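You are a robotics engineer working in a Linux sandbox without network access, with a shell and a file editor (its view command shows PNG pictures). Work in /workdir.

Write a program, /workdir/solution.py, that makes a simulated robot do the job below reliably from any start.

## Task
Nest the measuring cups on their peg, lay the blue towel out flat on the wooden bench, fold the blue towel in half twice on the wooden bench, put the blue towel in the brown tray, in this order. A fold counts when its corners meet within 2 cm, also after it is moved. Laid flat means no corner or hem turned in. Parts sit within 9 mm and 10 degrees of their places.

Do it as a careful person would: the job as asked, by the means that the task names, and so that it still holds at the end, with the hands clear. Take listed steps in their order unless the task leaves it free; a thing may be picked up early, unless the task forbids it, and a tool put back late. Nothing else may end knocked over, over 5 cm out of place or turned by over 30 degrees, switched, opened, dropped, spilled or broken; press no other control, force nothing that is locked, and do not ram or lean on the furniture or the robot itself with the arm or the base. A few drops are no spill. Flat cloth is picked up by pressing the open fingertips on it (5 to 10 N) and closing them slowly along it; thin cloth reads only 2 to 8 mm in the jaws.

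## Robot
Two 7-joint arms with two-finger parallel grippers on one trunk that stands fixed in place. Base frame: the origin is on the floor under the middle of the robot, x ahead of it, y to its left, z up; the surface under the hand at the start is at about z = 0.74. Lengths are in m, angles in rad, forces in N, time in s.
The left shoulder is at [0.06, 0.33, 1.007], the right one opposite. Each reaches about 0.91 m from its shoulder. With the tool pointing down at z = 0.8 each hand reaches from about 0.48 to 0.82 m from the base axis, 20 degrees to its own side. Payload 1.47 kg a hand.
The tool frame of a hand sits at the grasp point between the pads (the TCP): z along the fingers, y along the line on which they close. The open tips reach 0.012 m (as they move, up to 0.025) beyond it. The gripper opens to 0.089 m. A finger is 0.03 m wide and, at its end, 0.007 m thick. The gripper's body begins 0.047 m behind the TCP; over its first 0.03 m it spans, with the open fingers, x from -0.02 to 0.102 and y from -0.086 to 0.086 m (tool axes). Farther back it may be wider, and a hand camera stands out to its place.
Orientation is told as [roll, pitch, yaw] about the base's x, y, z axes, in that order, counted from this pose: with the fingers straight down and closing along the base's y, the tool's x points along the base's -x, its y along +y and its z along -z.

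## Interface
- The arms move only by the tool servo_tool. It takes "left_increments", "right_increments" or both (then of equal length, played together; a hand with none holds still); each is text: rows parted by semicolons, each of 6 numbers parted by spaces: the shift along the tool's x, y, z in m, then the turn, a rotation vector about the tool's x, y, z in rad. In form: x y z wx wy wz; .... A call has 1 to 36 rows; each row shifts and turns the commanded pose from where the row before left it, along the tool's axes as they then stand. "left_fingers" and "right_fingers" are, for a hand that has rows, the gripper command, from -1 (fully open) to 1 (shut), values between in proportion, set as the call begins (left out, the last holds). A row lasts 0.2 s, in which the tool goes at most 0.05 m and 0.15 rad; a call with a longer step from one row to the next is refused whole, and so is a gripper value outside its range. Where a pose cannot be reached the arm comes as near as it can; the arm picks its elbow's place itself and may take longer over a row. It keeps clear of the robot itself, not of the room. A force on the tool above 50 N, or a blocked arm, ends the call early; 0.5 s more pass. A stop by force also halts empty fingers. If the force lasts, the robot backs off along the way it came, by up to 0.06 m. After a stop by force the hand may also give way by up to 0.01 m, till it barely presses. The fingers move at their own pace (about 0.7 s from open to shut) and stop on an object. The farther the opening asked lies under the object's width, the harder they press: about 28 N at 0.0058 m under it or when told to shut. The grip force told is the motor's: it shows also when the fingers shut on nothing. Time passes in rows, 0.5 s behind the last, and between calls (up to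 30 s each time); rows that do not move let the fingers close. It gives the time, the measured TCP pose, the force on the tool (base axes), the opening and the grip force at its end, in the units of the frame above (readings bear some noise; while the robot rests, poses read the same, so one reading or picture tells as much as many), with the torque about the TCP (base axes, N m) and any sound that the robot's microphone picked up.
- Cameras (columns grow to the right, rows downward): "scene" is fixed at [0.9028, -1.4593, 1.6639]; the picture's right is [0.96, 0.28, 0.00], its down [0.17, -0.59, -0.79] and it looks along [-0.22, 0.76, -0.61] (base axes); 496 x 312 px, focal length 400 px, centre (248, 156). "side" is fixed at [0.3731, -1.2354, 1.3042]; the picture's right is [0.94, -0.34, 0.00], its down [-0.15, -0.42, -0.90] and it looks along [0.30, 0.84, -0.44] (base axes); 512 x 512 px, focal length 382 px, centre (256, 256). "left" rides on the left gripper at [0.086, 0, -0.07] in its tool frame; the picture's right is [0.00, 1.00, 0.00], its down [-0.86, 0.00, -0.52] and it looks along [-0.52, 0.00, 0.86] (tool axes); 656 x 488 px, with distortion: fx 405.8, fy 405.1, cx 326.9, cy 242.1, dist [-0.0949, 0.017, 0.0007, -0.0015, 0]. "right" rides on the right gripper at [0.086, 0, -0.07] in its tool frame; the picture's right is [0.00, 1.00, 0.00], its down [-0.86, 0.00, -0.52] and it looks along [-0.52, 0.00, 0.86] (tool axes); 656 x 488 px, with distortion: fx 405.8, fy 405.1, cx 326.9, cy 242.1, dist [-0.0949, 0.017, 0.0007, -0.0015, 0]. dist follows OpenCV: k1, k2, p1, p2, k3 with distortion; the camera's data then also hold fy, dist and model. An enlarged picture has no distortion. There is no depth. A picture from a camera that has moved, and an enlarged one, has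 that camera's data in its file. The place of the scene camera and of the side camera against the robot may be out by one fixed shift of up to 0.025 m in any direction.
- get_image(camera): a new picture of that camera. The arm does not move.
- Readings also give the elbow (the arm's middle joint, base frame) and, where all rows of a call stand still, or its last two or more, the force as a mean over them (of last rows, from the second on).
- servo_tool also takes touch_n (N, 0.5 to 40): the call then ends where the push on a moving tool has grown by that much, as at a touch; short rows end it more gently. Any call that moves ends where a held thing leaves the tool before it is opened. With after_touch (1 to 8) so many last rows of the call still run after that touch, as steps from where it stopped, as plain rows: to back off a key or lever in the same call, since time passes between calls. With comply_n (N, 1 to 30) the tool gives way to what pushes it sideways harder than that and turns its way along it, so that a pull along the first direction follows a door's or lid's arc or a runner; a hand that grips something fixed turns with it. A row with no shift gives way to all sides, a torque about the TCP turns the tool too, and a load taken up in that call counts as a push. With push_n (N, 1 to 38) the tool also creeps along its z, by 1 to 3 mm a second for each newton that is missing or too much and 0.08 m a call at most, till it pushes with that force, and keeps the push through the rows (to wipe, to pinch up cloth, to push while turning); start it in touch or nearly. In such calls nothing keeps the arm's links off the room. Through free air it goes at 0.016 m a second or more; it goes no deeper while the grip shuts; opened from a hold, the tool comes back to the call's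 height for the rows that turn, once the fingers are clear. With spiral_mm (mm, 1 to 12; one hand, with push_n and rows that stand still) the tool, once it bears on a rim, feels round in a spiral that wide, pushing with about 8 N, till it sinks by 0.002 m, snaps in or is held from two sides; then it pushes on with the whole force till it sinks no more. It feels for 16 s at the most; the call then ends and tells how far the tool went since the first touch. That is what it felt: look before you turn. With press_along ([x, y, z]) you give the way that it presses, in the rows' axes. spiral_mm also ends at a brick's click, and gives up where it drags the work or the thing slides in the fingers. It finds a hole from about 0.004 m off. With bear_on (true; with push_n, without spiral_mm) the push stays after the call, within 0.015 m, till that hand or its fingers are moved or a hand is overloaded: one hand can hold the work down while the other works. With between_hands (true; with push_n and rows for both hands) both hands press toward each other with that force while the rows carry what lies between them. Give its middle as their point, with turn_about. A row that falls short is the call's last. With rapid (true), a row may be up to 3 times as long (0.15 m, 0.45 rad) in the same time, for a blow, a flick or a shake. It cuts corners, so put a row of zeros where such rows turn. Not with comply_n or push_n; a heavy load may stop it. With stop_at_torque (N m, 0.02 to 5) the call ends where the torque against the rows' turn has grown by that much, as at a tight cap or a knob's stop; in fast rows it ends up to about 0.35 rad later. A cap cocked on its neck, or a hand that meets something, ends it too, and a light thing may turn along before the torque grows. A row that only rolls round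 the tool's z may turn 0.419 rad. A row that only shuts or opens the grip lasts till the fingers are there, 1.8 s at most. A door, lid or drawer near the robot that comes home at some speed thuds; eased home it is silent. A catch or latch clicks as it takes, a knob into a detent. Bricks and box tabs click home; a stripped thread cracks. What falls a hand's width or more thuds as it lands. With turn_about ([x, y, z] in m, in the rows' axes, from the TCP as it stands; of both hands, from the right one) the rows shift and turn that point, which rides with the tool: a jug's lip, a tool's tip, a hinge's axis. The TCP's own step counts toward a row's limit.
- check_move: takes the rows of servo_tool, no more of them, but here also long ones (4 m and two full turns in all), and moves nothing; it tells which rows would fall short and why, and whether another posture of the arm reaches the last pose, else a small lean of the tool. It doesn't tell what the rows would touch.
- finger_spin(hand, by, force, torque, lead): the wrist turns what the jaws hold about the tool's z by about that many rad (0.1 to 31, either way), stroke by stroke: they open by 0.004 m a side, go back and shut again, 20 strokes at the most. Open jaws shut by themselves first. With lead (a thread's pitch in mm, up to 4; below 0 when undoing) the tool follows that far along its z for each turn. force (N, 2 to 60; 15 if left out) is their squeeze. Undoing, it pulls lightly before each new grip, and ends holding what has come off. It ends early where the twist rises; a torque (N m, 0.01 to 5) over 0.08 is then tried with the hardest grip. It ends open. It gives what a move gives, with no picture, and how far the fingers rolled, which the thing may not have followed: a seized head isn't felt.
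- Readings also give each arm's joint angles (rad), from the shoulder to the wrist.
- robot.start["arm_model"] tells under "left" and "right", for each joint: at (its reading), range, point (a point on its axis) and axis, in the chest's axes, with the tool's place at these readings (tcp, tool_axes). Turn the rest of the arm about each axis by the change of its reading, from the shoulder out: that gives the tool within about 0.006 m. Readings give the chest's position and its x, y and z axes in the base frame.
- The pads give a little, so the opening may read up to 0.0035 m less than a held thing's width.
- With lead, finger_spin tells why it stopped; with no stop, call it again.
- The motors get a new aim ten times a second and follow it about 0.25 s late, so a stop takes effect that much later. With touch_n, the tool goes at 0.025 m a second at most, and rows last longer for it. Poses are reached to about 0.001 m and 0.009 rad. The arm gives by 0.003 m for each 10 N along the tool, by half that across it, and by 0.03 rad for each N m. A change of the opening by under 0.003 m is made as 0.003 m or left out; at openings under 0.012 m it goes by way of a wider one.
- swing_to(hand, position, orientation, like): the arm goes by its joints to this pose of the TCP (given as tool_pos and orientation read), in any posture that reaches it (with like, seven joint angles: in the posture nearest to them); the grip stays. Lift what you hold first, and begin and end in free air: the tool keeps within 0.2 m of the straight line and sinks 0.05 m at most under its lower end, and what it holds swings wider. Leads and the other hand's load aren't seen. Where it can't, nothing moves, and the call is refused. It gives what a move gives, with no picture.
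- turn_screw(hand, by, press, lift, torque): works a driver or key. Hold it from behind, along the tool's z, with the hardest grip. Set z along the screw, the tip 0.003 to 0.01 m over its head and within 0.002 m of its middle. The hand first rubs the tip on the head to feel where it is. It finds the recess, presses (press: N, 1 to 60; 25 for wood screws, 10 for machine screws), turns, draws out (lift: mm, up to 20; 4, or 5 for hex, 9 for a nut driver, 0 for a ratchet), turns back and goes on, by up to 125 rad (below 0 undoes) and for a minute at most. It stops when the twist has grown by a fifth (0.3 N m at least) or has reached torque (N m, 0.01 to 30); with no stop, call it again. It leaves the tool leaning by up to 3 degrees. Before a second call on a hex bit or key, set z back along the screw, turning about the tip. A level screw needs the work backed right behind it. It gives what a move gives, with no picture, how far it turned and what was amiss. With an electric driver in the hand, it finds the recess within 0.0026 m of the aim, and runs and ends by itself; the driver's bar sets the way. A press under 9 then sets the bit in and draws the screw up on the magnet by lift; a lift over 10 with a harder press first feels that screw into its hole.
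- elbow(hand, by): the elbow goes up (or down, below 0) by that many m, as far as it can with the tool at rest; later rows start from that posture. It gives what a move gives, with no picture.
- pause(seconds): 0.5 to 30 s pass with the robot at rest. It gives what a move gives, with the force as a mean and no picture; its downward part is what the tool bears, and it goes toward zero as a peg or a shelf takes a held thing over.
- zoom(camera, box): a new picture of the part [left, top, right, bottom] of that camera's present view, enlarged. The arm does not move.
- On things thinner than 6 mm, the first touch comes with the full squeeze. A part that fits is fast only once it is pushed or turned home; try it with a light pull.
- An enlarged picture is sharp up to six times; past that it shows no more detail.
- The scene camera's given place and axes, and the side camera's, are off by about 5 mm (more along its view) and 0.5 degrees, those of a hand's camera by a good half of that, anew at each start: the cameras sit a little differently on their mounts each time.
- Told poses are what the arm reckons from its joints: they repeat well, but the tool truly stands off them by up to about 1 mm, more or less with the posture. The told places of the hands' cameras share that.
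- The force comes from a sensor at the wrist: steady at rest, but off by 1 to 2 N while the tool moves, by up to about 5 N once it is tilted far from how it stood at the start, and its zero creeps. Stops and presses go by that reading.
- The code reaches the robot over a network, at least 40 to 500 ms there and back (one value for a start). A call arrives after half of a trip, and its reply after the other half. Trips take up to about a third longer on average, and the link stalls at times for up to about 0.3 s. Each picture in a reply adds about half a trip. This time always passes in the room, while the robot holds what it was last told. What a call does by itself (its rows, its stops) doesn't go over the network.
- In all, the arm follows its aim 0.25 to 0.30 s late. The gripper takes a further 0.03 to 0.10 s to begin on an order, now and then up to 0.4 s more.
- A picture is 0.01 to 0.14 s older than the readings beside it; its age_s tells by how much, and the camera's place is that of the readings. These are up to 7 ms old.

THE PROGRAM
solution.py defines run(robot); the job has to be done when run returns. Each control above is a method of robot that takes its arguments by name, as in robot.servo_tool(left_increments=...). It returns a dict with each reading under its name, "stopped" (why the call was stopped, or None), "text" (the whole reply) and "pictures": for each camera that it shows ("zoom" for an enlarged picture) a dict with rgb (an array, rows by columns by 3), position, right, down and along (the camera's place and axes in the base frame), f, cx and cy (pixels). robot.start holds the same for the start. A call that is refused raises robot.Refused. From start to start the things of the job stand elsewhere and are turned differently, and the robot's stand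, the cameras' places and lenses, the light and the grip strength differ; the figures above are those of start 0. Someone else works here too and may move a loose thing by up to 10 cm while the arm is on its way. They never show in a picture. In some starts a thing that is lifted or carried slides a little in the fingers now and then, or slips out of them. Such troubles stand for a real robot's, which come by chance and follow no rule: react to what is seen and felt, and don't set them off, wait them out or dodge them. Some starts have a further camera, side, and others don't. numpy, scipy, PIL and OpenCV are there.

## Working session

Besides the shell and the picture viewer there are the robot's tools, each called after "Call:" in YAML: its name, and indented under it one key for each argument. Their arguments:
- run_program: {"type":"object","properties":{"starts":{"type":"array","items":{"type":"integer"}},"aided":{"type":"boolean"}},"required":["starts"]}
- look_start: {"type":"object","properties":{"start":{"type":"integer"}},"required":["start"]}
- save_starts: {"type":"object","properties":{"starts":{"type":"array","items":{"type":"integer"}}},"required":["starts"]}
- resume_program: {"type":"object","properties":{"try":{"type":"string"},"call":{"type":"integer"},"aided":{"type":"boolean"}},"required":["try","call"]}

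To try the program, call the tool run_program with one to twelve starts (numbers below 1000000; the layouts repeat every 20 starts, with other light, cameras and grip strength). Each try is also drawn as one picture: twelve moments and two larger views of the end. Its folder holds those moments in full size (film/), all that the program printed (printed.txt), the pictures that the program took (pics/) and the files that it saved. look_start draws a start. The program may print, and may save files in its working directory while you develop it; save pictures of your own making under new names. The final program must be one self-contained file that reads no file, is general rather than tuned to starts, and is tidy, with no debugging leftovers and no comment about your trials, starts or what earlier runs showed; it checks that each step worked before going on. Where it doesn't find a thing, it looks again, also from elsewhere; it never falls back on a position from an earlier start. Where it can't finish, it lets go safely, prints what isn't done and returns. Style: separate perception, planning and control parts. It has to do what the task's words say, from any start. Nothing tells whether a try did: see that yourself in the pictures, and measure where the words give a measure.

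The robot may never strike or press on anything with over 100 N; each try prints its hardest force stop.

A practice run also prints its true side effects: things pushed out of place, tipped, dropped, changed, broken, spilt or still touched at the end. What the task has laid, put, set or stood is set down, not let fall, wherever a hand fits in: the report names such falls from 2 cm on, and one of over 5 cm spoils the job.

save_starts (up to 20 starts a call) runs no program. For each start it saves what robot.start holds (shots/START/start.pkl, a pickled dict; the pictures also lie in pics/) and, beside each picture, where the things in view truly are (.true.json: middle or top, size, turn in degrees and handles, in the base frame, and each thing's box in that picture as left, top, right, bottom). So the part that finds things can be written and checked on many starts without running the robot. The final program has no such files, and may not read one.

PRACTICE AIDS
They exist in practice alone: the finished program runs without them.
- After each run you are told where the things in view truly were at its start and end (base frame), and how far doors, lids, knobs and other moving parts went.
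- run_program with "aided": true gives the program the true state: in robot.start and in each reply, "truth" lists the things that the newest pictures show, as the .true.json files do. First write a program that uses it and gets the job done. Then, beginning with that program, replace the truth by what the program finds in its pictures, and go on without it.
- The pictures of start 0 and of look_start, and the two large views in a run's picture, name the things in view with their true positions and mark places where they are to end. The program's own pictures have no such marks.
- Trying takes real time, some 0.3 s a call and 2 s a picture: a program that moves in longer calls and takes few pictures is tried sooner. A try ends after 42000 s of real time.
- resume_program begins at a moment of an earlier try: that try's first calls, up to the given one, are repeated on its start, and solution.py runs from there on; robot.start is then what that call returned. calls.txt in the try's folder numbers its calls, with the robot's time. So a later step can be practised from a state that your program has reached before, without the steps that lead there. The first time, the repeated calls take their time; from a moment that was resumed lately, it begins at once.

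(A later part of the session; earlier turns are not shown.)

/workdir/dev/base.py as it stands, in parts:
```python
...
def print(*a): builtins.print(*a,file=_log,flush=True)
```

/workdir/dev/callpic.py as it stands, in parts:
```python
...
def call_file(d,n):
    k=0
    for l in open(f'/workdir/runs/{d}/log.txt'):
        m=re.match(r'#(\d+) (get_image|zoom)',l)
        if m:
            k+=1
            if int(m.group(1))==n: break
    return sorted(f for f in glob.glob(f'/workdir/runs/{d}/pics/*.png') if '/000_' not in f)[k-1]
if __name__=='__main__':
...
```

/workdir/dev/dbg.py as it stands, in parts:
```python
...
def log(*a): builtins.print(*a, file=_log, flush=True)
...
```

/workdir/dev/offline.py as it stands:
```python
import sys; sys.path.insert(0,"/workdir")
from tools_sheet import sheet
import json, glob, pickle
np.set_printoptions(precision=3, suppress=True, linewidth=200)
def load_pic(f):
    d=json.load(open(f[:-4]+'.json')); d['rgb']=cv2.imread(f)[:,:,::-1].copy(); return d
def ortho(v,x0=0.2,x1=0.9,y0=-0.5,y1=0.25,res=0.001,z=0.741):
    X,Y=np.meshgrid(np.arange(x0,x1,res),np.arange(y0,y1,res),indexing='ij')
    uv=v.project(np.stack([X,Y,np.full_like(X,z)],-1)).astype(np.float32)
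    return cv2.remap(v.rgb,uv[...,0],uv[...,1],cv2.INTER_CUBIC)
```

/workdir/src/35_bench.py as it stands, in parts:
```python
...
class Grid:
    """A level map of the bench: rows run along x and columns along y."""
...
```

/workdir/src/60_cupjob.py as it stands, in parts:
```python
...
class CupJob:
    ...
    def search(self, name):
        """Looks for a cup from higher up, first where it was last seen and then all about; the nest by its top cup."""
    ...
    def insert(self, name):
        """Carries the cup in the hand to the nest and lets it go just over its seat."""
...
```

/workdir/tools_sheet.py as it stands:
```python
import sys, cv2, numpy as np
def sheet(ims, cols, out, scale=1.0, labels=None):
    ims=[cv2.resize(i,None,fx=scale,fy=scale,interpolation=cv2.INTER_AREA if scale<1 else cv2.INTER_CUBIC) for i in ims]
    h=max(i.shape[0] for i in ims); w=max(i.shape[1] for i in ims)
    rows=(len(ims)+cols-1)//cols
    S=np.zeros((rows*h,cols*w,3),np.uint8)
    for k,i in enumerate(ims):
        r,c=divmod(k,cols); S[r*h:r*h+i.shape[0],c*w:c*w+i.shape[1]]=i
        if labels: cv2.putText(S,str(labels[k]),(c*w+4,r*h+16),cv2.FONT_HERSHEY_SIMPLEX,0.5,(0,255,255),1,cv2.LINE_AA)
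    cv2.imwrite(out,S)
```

View /workdir/tmp/a.png

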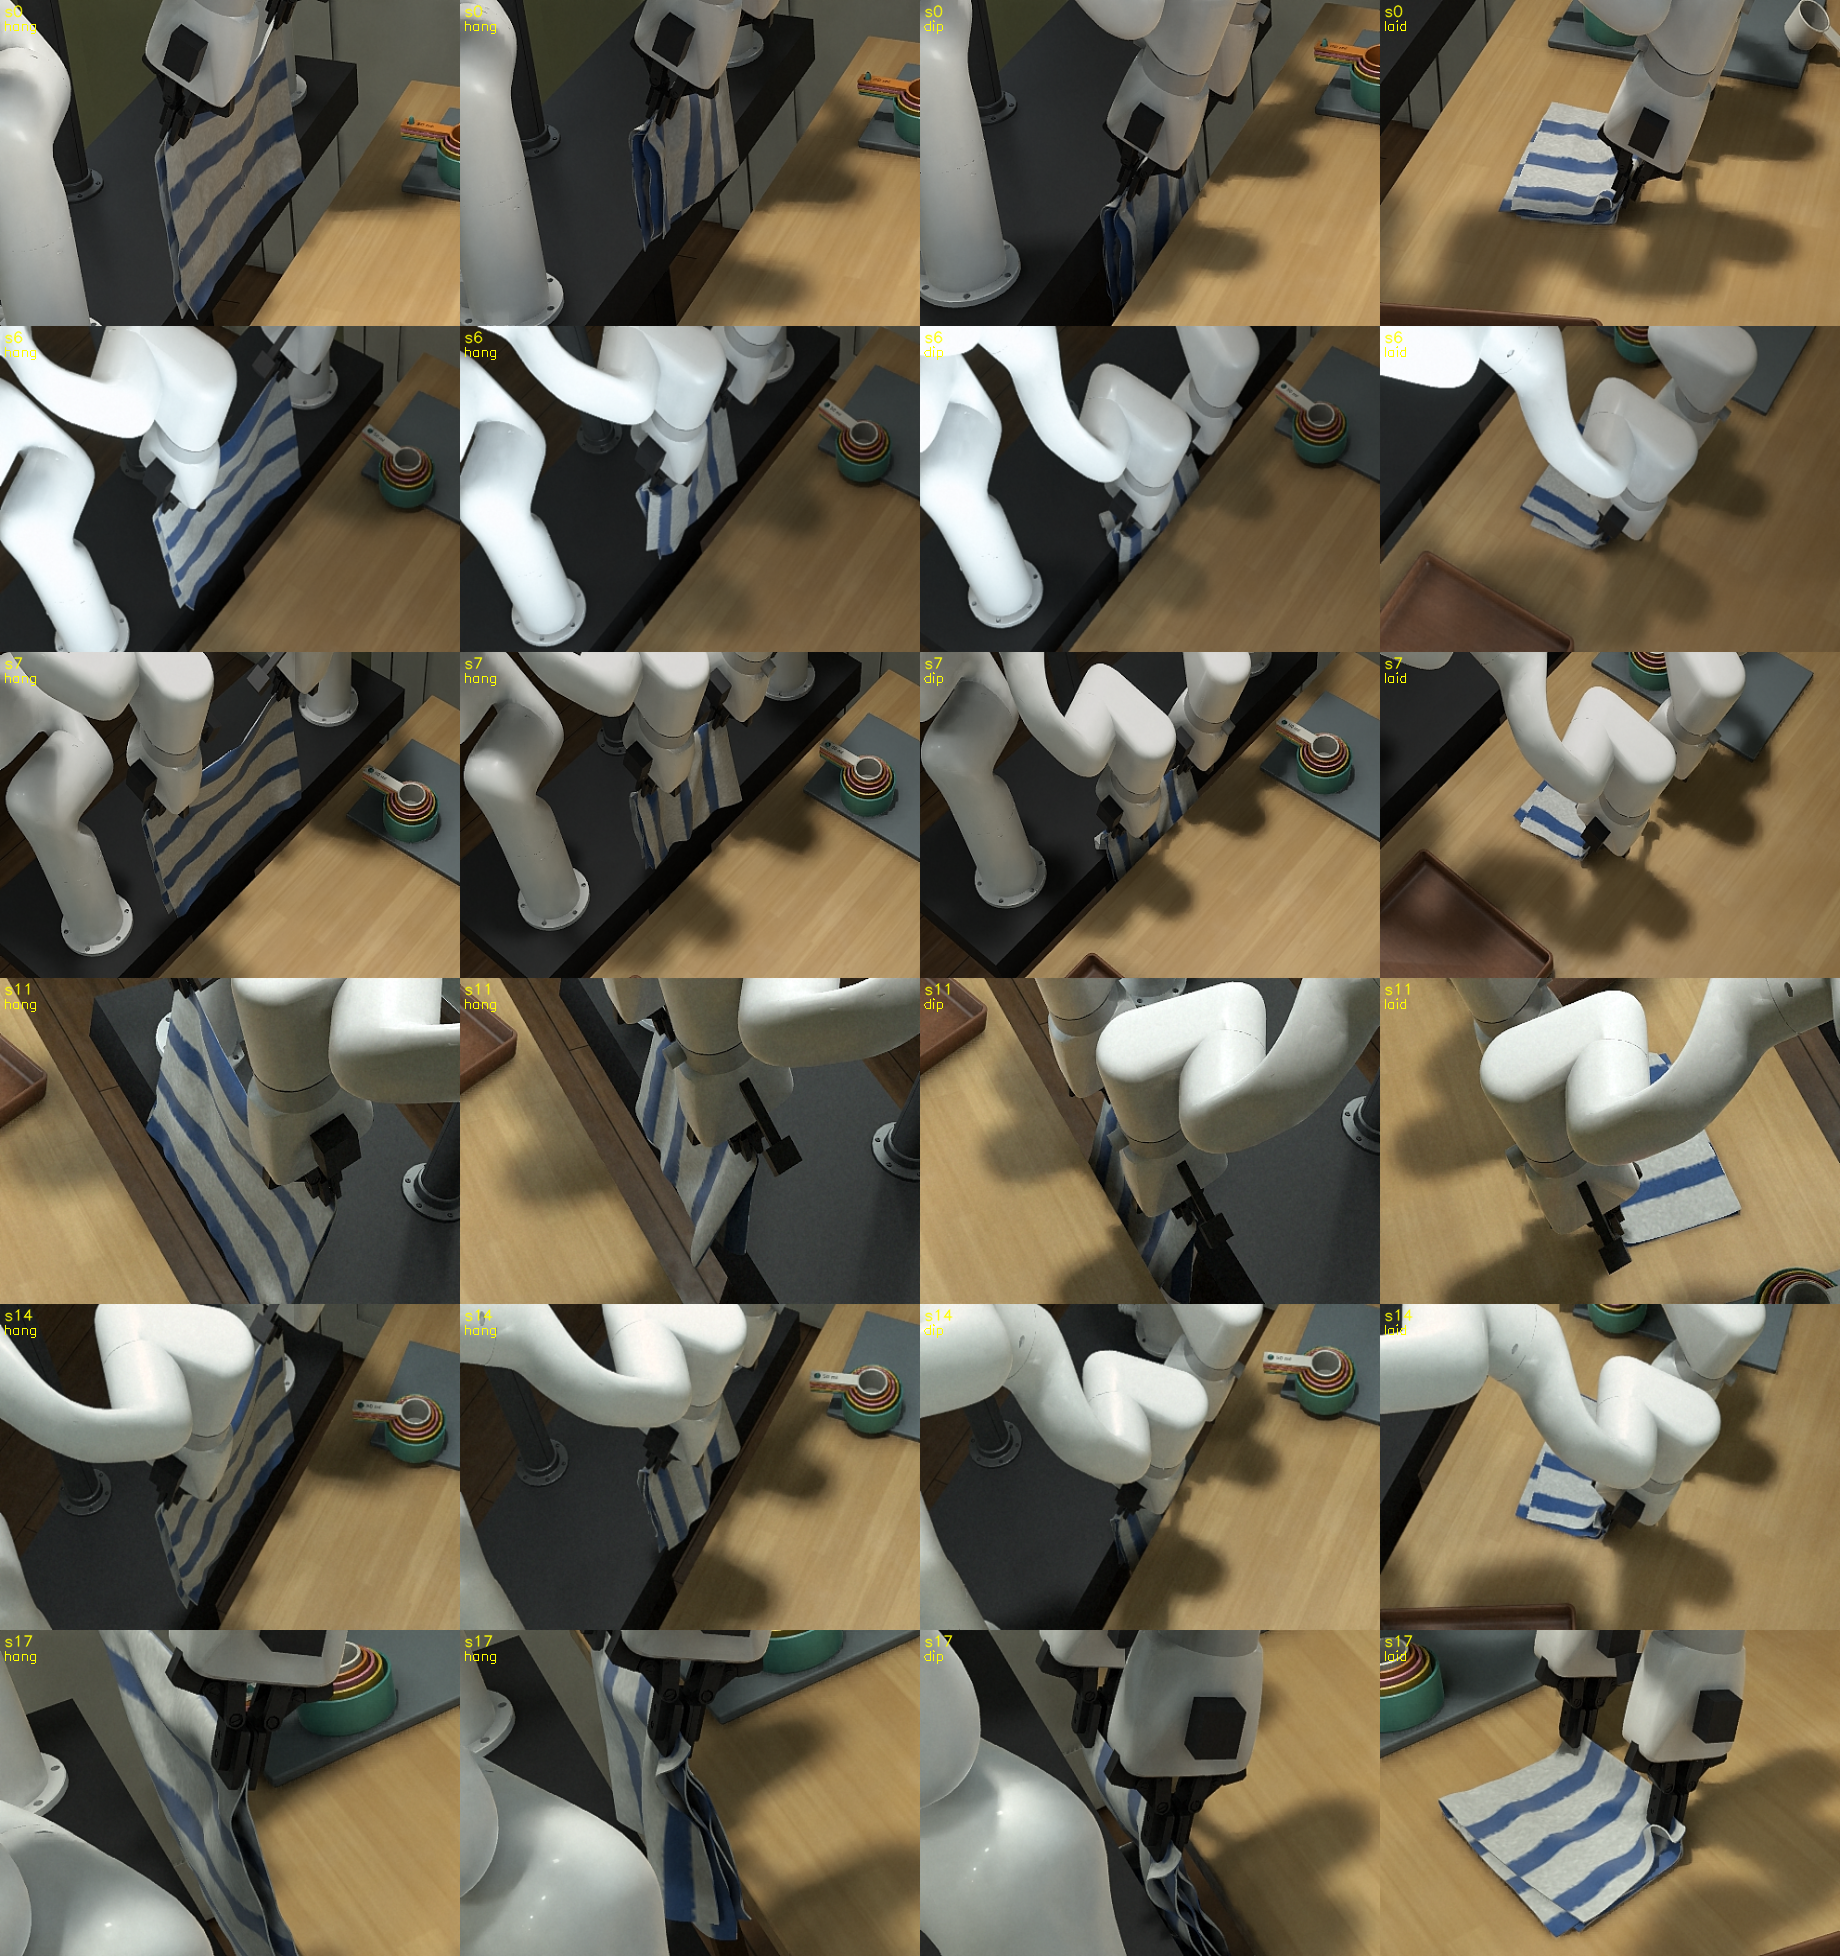

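```bash
cd /workdir && cat > dev/lookpic.py <<'E'
"""Crops of the raw overhead picture at looks that are followed by a given tag.  usage: lookpic.py RUN tag cols half px [starts]"""
import sys,glob,re,json,cv2,numpy as np
sys.path.insert(0,'/workdir')
from tools_sheet import sheet
def looks(d):
    """(look number, picture file, following lines)"""
    L=open(d+'/log.txt').read().split('\n'); out=[]
    pics=sorted(f for f in glob.glob(d+'/pics/*.png') if re.search(r'_(left|right)\.png$',f) and not f.split('/')[-1].startswith('000'))
    return L,pics
if __name__=='__main__':
    L,p=looks('runs/035_start0'); print(len(p),sum('get_image' in l for l in L)); print(p[:8],p[-8:]); print([l for l in L if 'get_image' in l][-8:]); print(open('runs/035_start0/calls.txt').read()[-600:])
E
python3 dev/lookpic.py; cat dev/zoommap.py; ls runs/035_start0/pics | tail -12
```

```text
69 80
['runs/035_start0/pics/001_left.png', 'runs/035_start0/pics/002_right.png', 'runs/035_start0/pics/004_left.png', 'runs/035_start0/pics/005_right.png', 'runs/035_start0/pics/008_left.png', 'runs/035_start0/pics/009_right.png', 'runs/035_start0/pics/011_left.png', 'runs/035_start0/pics/012_right.png'] ['runs/035_start0/pics/295_right.png', 'runs/035_start0/pics/309_right.png', 'runs/035_start0/pics/328_right.png', 'runs/035_start0/pics/345_right.png', 'runs/035_start0/pics/360_right.png', 'runs/035_start0/pics/367_right.png', 'runs/035_start0/pics/385_right.png', 'runs/035_start0/pics/387_right.png']
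['#312 get_image scene', '#316 get_image right', '#323 get_image right', '#334 get_image scene', '#336 get_image scene', '#340 get_image right', '#342 get_image right', '#350 get_image scene']
o_tool
331 659.7 s servo_tool
332 660.7 s servo_tool
333 662.1 s servo_tool
334 662.2 s get_image
335 668.0 s servo_tool
336 668.1 s get_image
337 669.4 s servo_tool
338 670.6 s servo_tool
339 674.5 s servo_tool
340 674.6 s get_image
341 677.4 s servo_tool
342 677.6 s get_image
343 684.6 s servo_tool
344 686.2 s servo_tool
345 688.2 s servo_tool
346 694.2 s servo_tool
347 695.1 s servo_tool
348 698.5 s servo_tool
349 700.1 s servo_tool
350 700.2 s get_image
351 705.3 s servo_tool
352 706.8 s servo_tool
353 707.8 s servo_tool
354 709.0 s servo_tool
355 711.1 s servo_tool
356 712.4 s servo_tool

# usage: zoommap.py cols half scale run_start:look[:x:y] ...   (enlarged plan views, no marks but the true corners)
import sys,os,re,ast,glob
os.chdir('/workdir/tmp'); exec(open('/workdir/solution.py').read()); exec(open('/workdir/dev/offline.py').read()); os.chdir('/workdir')
sys.path.insert(0,'/workdir'); from tools_sheet import sheet
def look_file(d,n):
    lines=open(f'runs/{d}/log.txt').read().split('\n'); k=0
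    for l in lines:
        if 'get_image' in l: k+=1
        if l.startswith(f'LOOK {n} '): K=np.array(ast.literal_eval(l[l.rindex('[['):])); break
    return sorted(f for f in glob.glob(f'runs/{d}/pics/*.png') if not os.path.basename(f).startswith('000'))[k-1],K
if __name__=='__main__':
    cols,half,px=int(sys.argv[1]),float(sys.argv[2]),int(sys.argv[3]); ims=[];lab=[]
    for a in sys.argv[4:]:
        d,n,*c=a.split(':'); f,K=look_file(d.replace('s','_start'),int(n)); p=load_pic(f); cam=Camera(p,told_pose(p))
        c=np.array(c,float) if len(c)==2 else K[[int(k) for k in c[0]],:2].mean(0) if c else K[:,:2].mean(0)
        g=Grid(2*half/px,c-half,c+half); im=sample(p['rgb'],cam.project(np.dstack([g.xy,np.full(g.xy.shape[:2],CLOTH_Z)])))[:px,:px,::-1].copy()
        for k,q in enumerate(K): cv2.circle(im,tuple(np.round(g.cells(q)).astype(int)),4,(255,0,255),1); cv2.putText(im,'%d:%d'%(k,round((q[2]-.741)*1000)),tuple(np.round(g.cells(q)).astype(int)+[6,-4]),0,0.4,(0,0,255),1)
        ims.append(im); lab.append(a)
    sheet(ims,cols,'tmp/a.png',1.0,lab)
367_right.json
367_right.png
379_scene.json
379_scene.png
381_scene.json
381_scene.png
385_right.json
385_right.png
387_right.json
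387_right.png
395_scene.json
395_scene.png
```

```bash
cd /workdir && python3 - <<'E'
import re
s=open('dev/zoommap.py').read()
s=s.replace("if 'get_image' in l: k+=1","if re.search('get_image (left|right)',l): k+=1")
s=s.replace("if not os.path.basename(f).startswith('000'))","if not os.path.basename(f).startswith('000') and re.search('(left|right).png',f))")
open('dev/zoommap.py','w').write(s)
E
cat > dev/looks_of.sh <<'E'
#!/bin/bash
# usage: looks_of.sh RUN tag  -> RUNsS:look for each look followed by the tag
for d in $(ls -d runs/$1_start* | sort -V); do s=${d##*start}; awk -v r=$1 -v s=$s -v t="$2" '/^LOOK/{n=$2} $0~t{printf "%ss%s:%s ", r, s, n}' $d/log.txt; done
E
chmod +x dev/looks_of.sh; python3 dev/zoommap.py 4 0.15 450 $(dev/looks_of.sh 035 "^ERR fold2")
```

```text
(no output)
```

View /workdir/tmp/a.png

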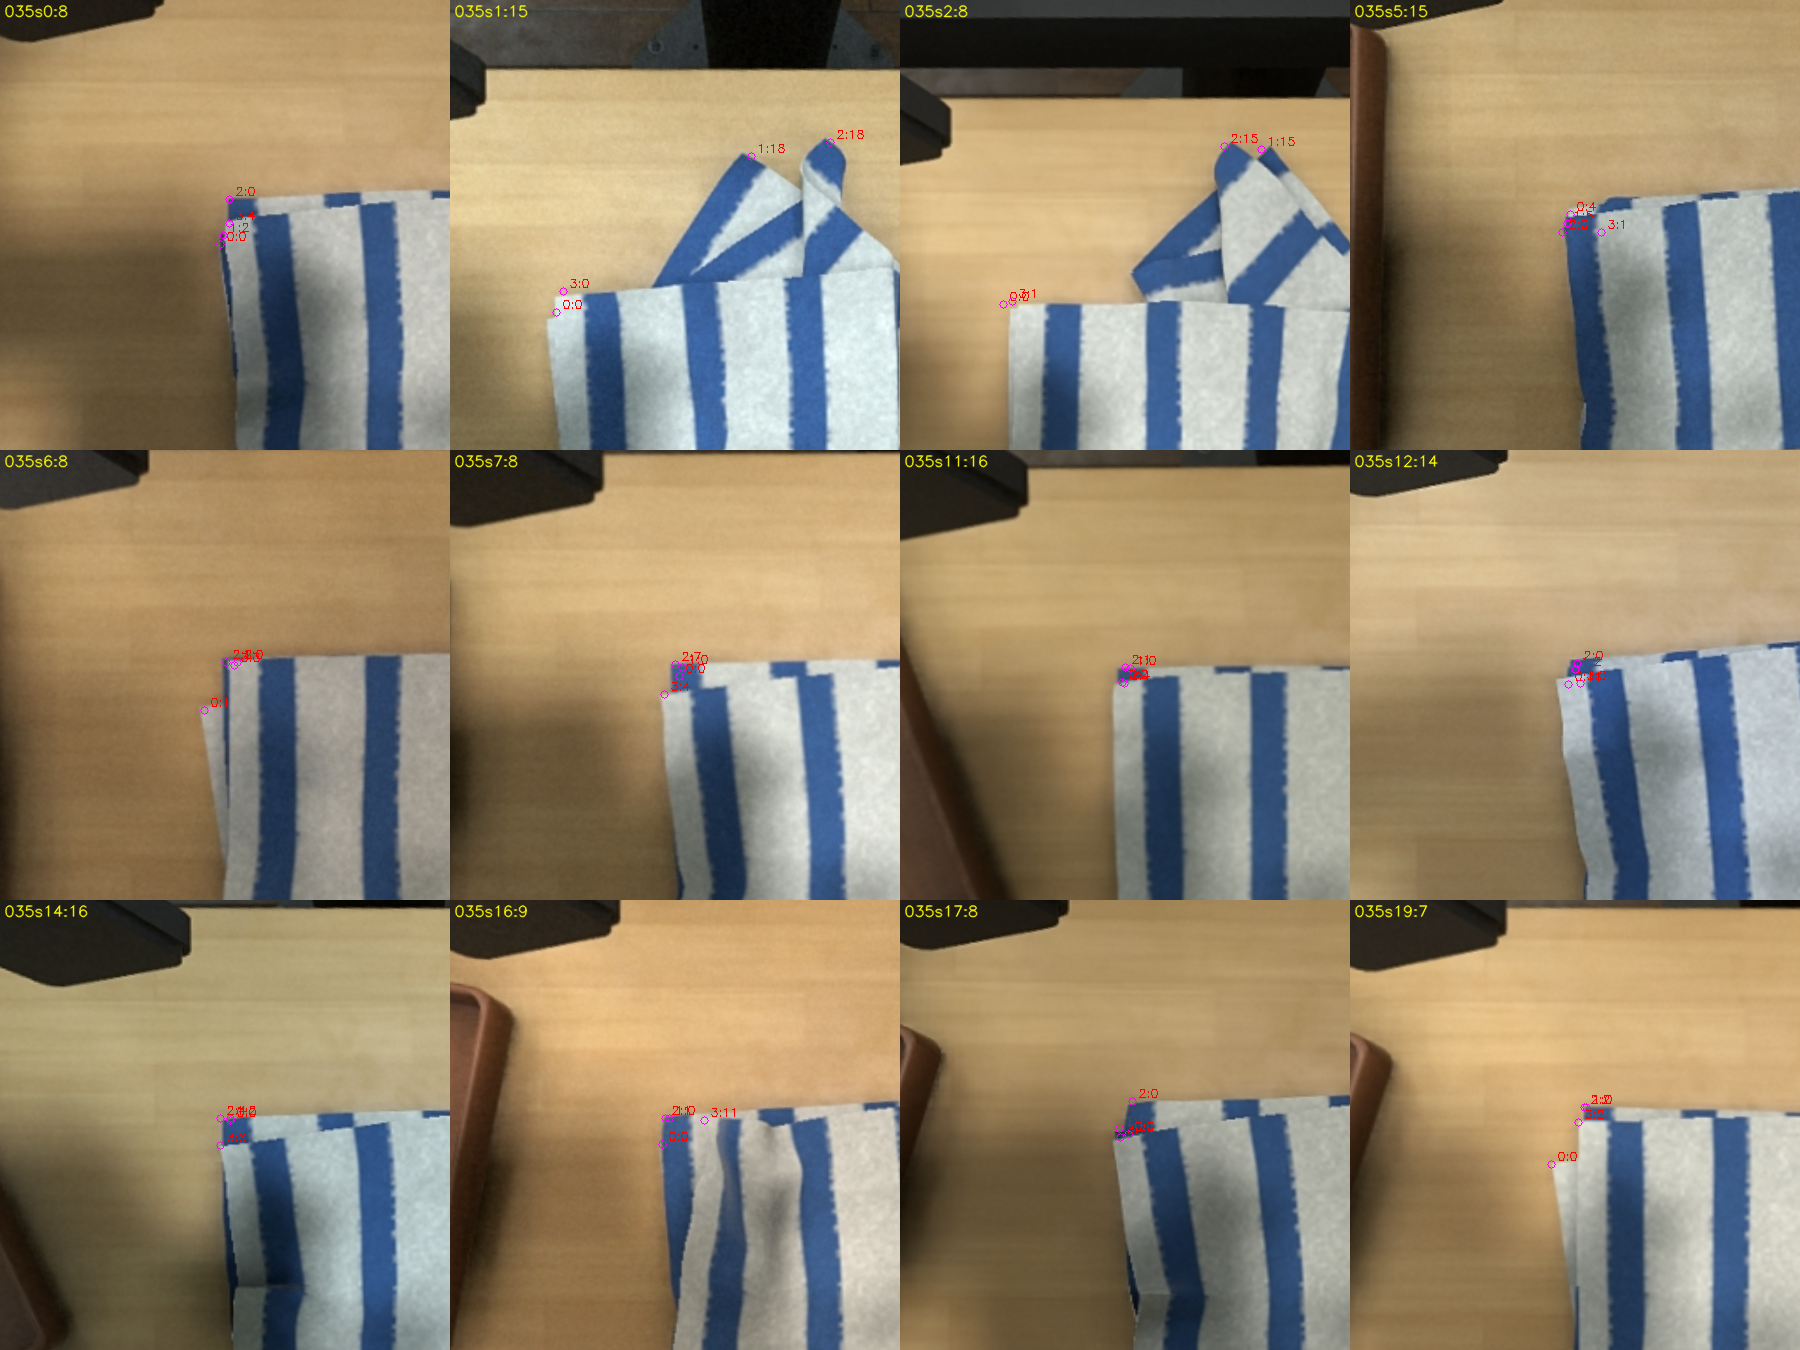

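```bash
cd /workdir && python3 - <<'E'
s=open('dev/zoommap.py').read()
s=s.replace("g=Grid(2*half/px","c=c+np.array(eval(os.environ.get('OFF','0,0')))\n        g=Grid(2*half/px")
open('dev/zoommap.py','w').write(s)
E
OFF=0.08,0.1 python3 dev/zoommap.py 4 0.14 460 $(dev/looks_of.sh 035 "^ERR fold2" | sed 's/035s1:15 035s2:8//'); cp tmp/a.png tmp/b.png;  OFF=0.1,-0.08 python3 dev/zoommap.py 4 0.16 460 $(dev/looks_of.sh 035 "^ERR tray")
```

```text
(no output)
```

View /workdir/tmp/b.png

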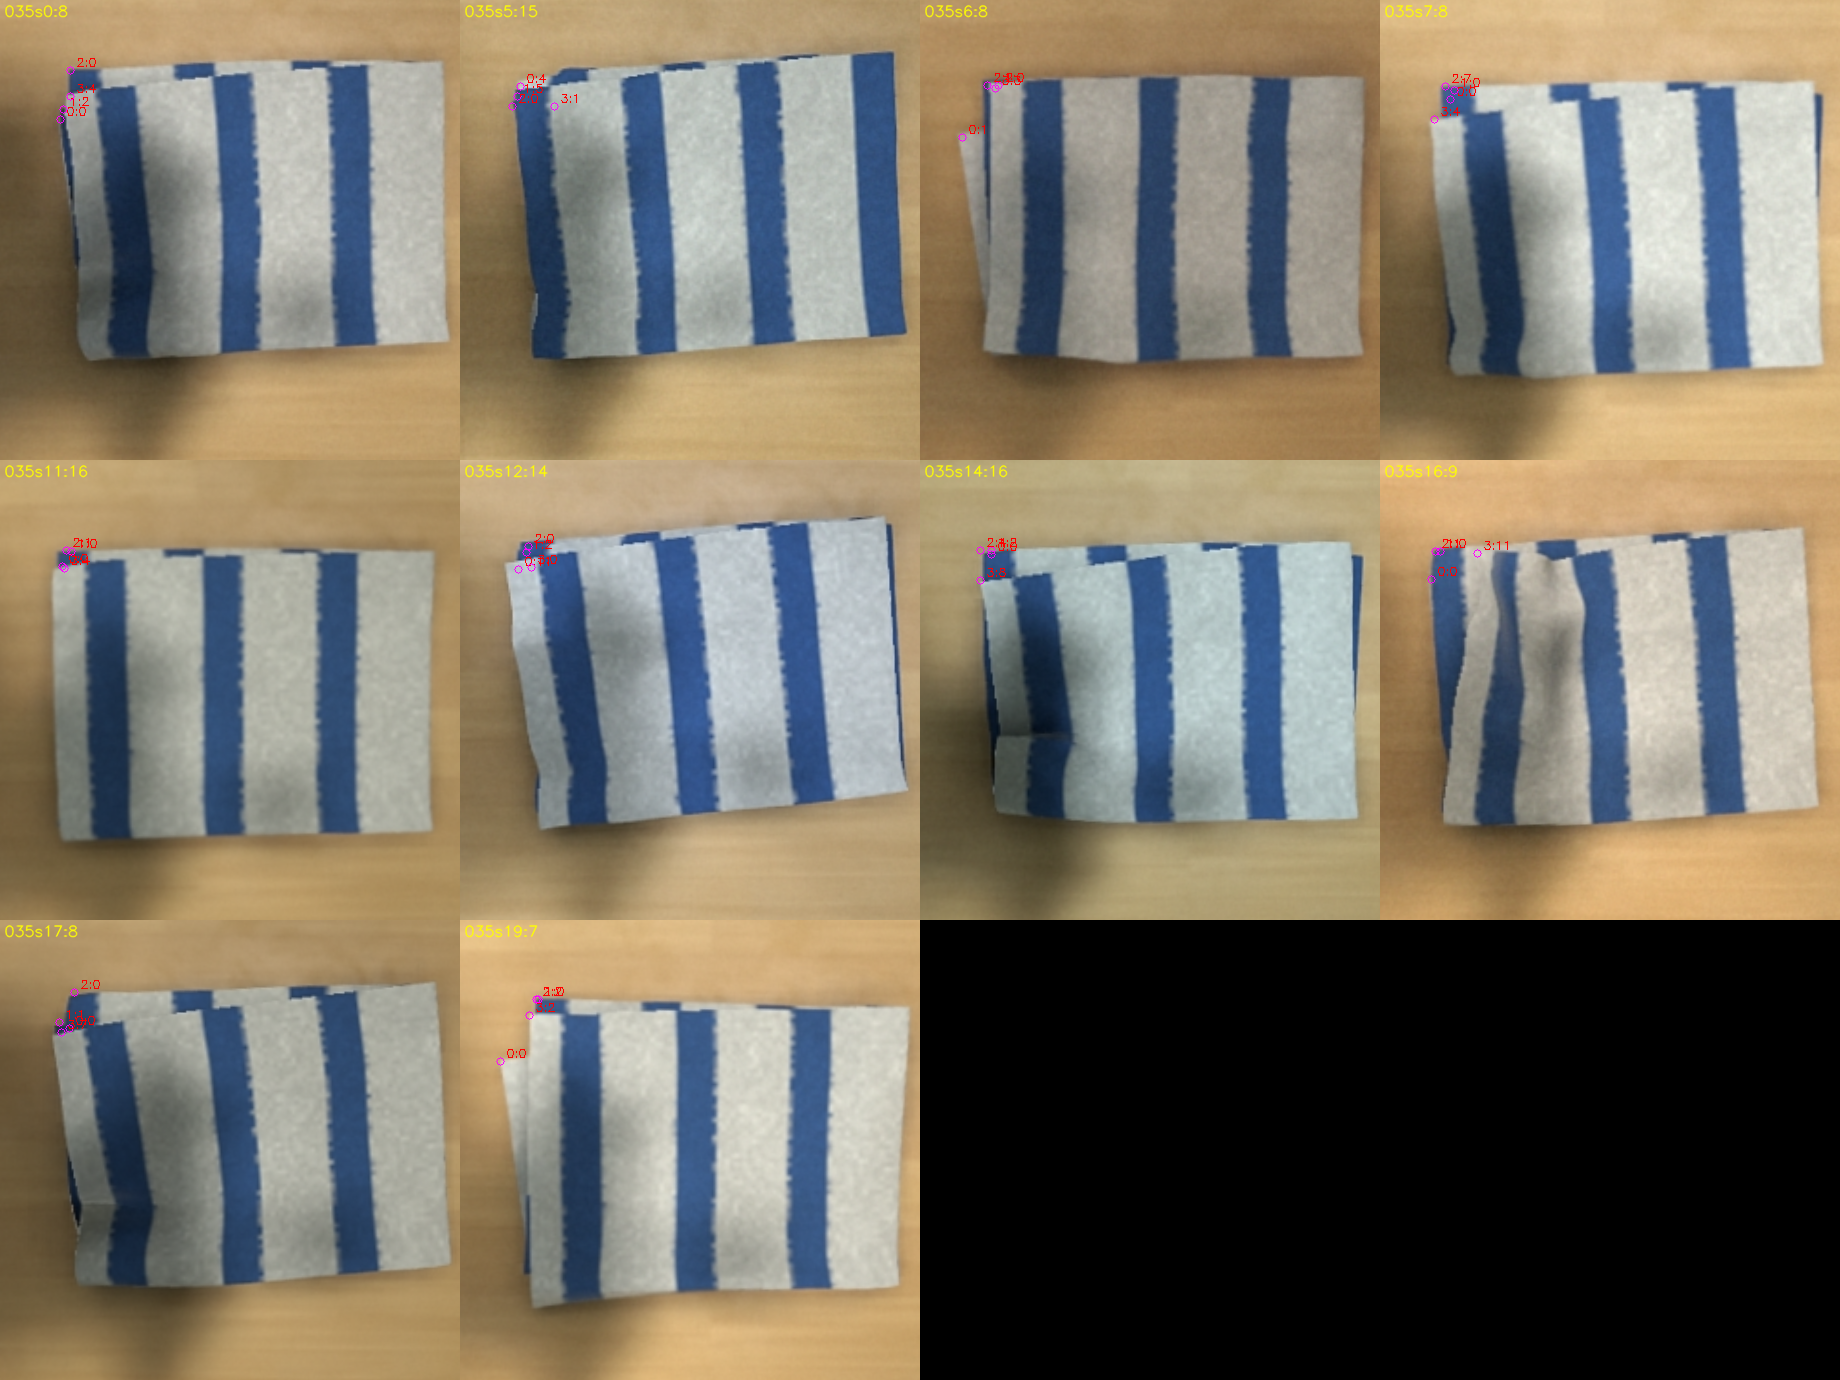

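View /workdir/tmp/a.png

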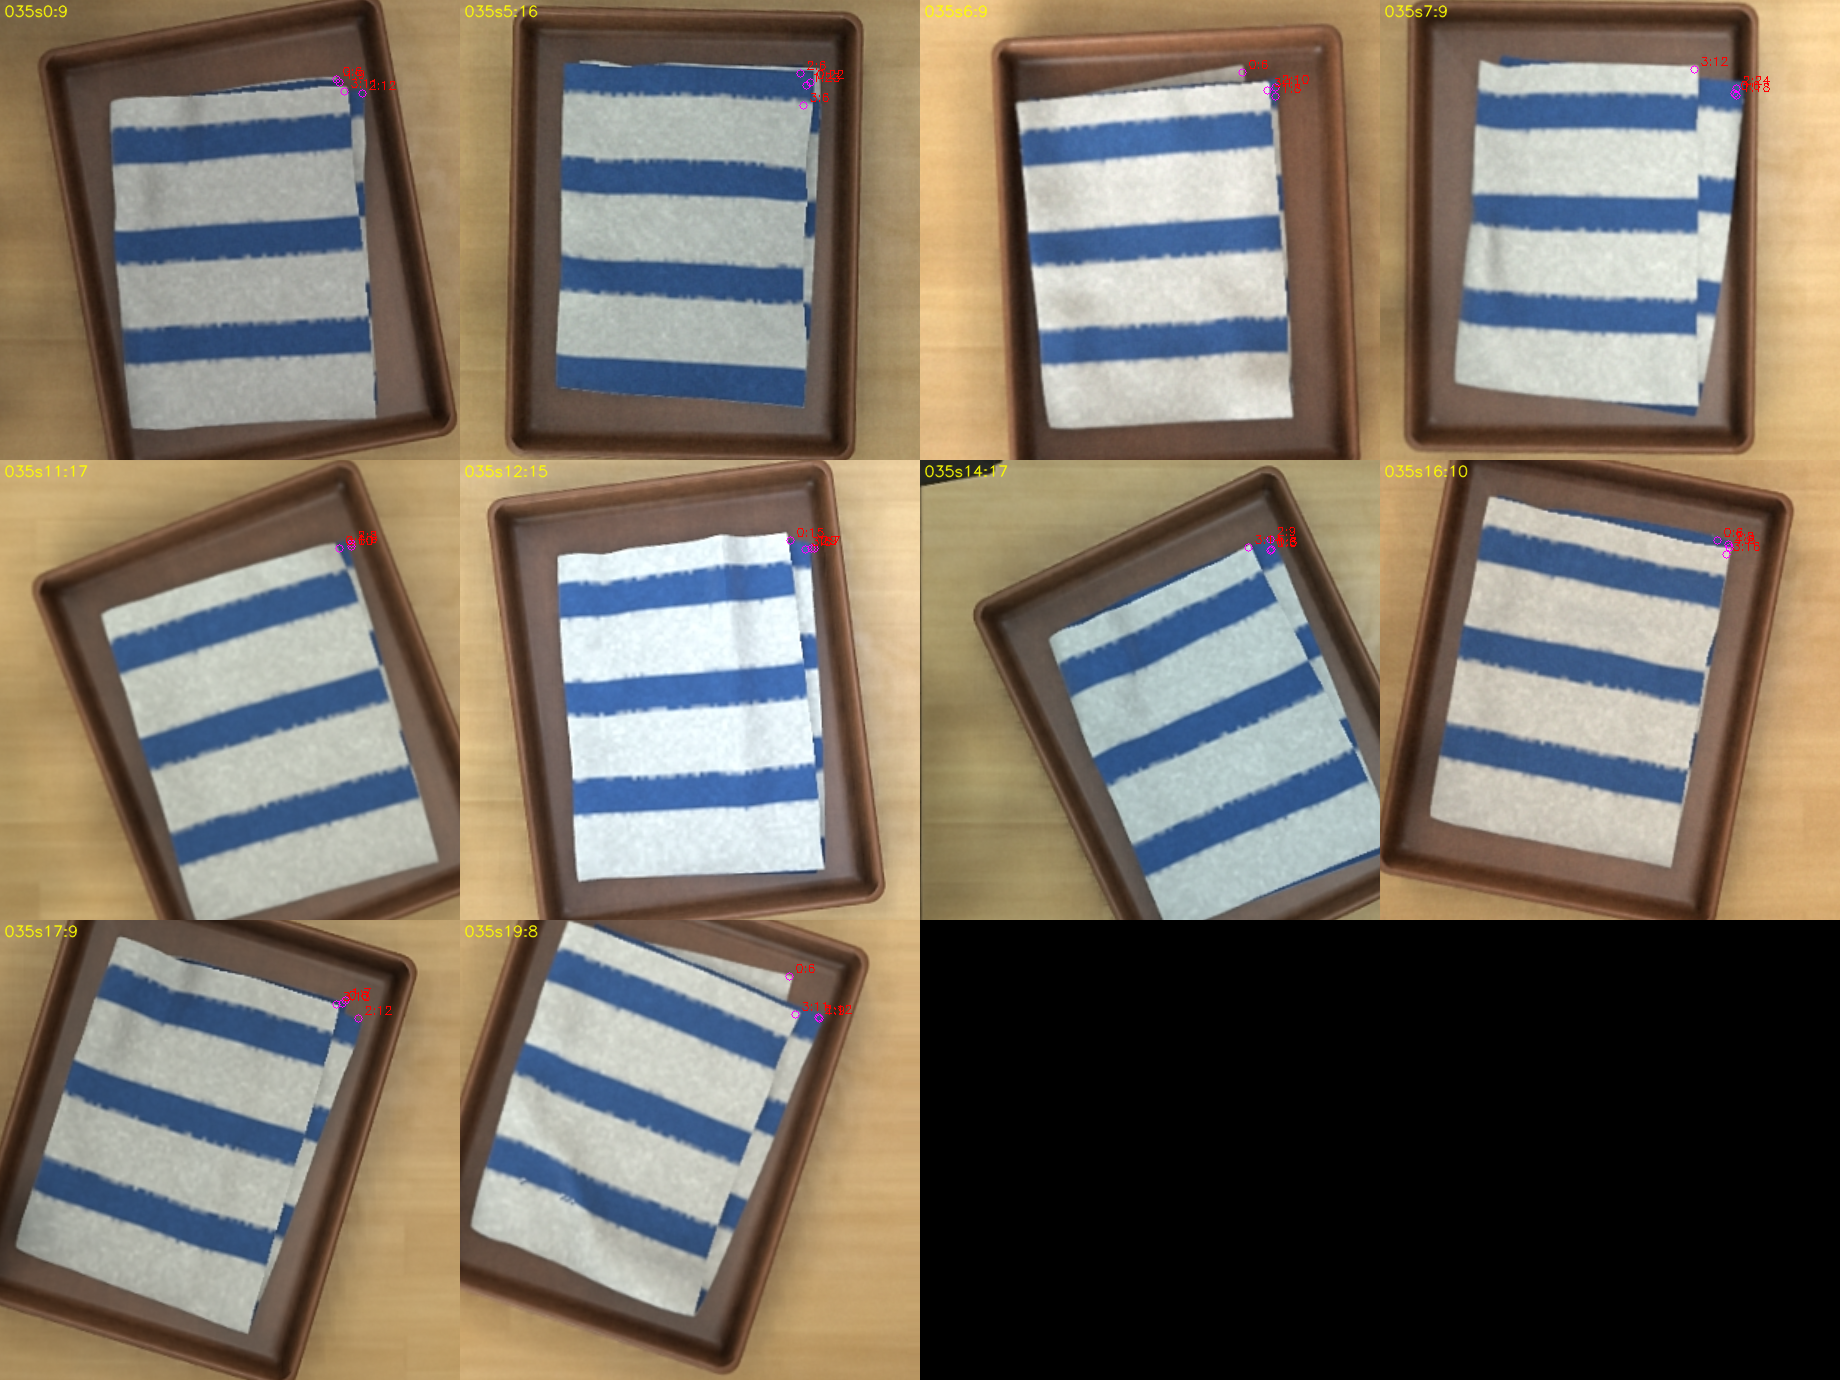

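```bash
cd /workdir && cat > dev/shotpic.py <<'E'
"""Full raw pictures of SHOT lines. usage: shotpic.py cols scale crop(l,t,r,b) 035s6:2 ..."""
import sys,re,glob,os,cv2
sys.path.insert(0,'/workdir'); from tools_sheet import sheet
def shot_file(d,n,back=0):
    k=0
    for l in open(f'/workdir/runs/{d}/log.txt'):
        if re.search('get_image (left|right)',l): k+=1
        if l.startswith(f'  SHOT {n} '): break
    return sorted(f for f in glob.glob(f'/workdir/runs/{d}/pics/*.png') if not os.path.basename(f).startswith('000') and re.search('(left|right).png',f))[k-1-back]
if __name__=='__main__':
    cols,sc=int(sys.argv[1]),float(sys.argv[2]); l,t,r,b=map(int,sys.argv[3].split(',')); ims=[]
    for a in sys.argv[4:]:
        d,n,*c=a.split(':'); im=cv2.imread(shot_file(d.replace('s','_start'),int(n),int(c[0]) if c else 0))[t:b,l:r]
        ims.append((255*(im/255.)**0.7).astype('uint8'))
    sheet(ims,cols,'/workdir/tmp/a.png',sc,sys.argv[4:])
E
python3 dev/shotpic.py 4 0.72 0,0,656,488 035s6:1 035s6:2 035s19:1 035s19:2 035s7:1 035s7:2 035s14:1 035s14:2 035s17:1 035s17:2 035s1:1 035s1:2 035s11:1 035s11:2 035s16:1 035s16:2
```

```text
(no output)
```

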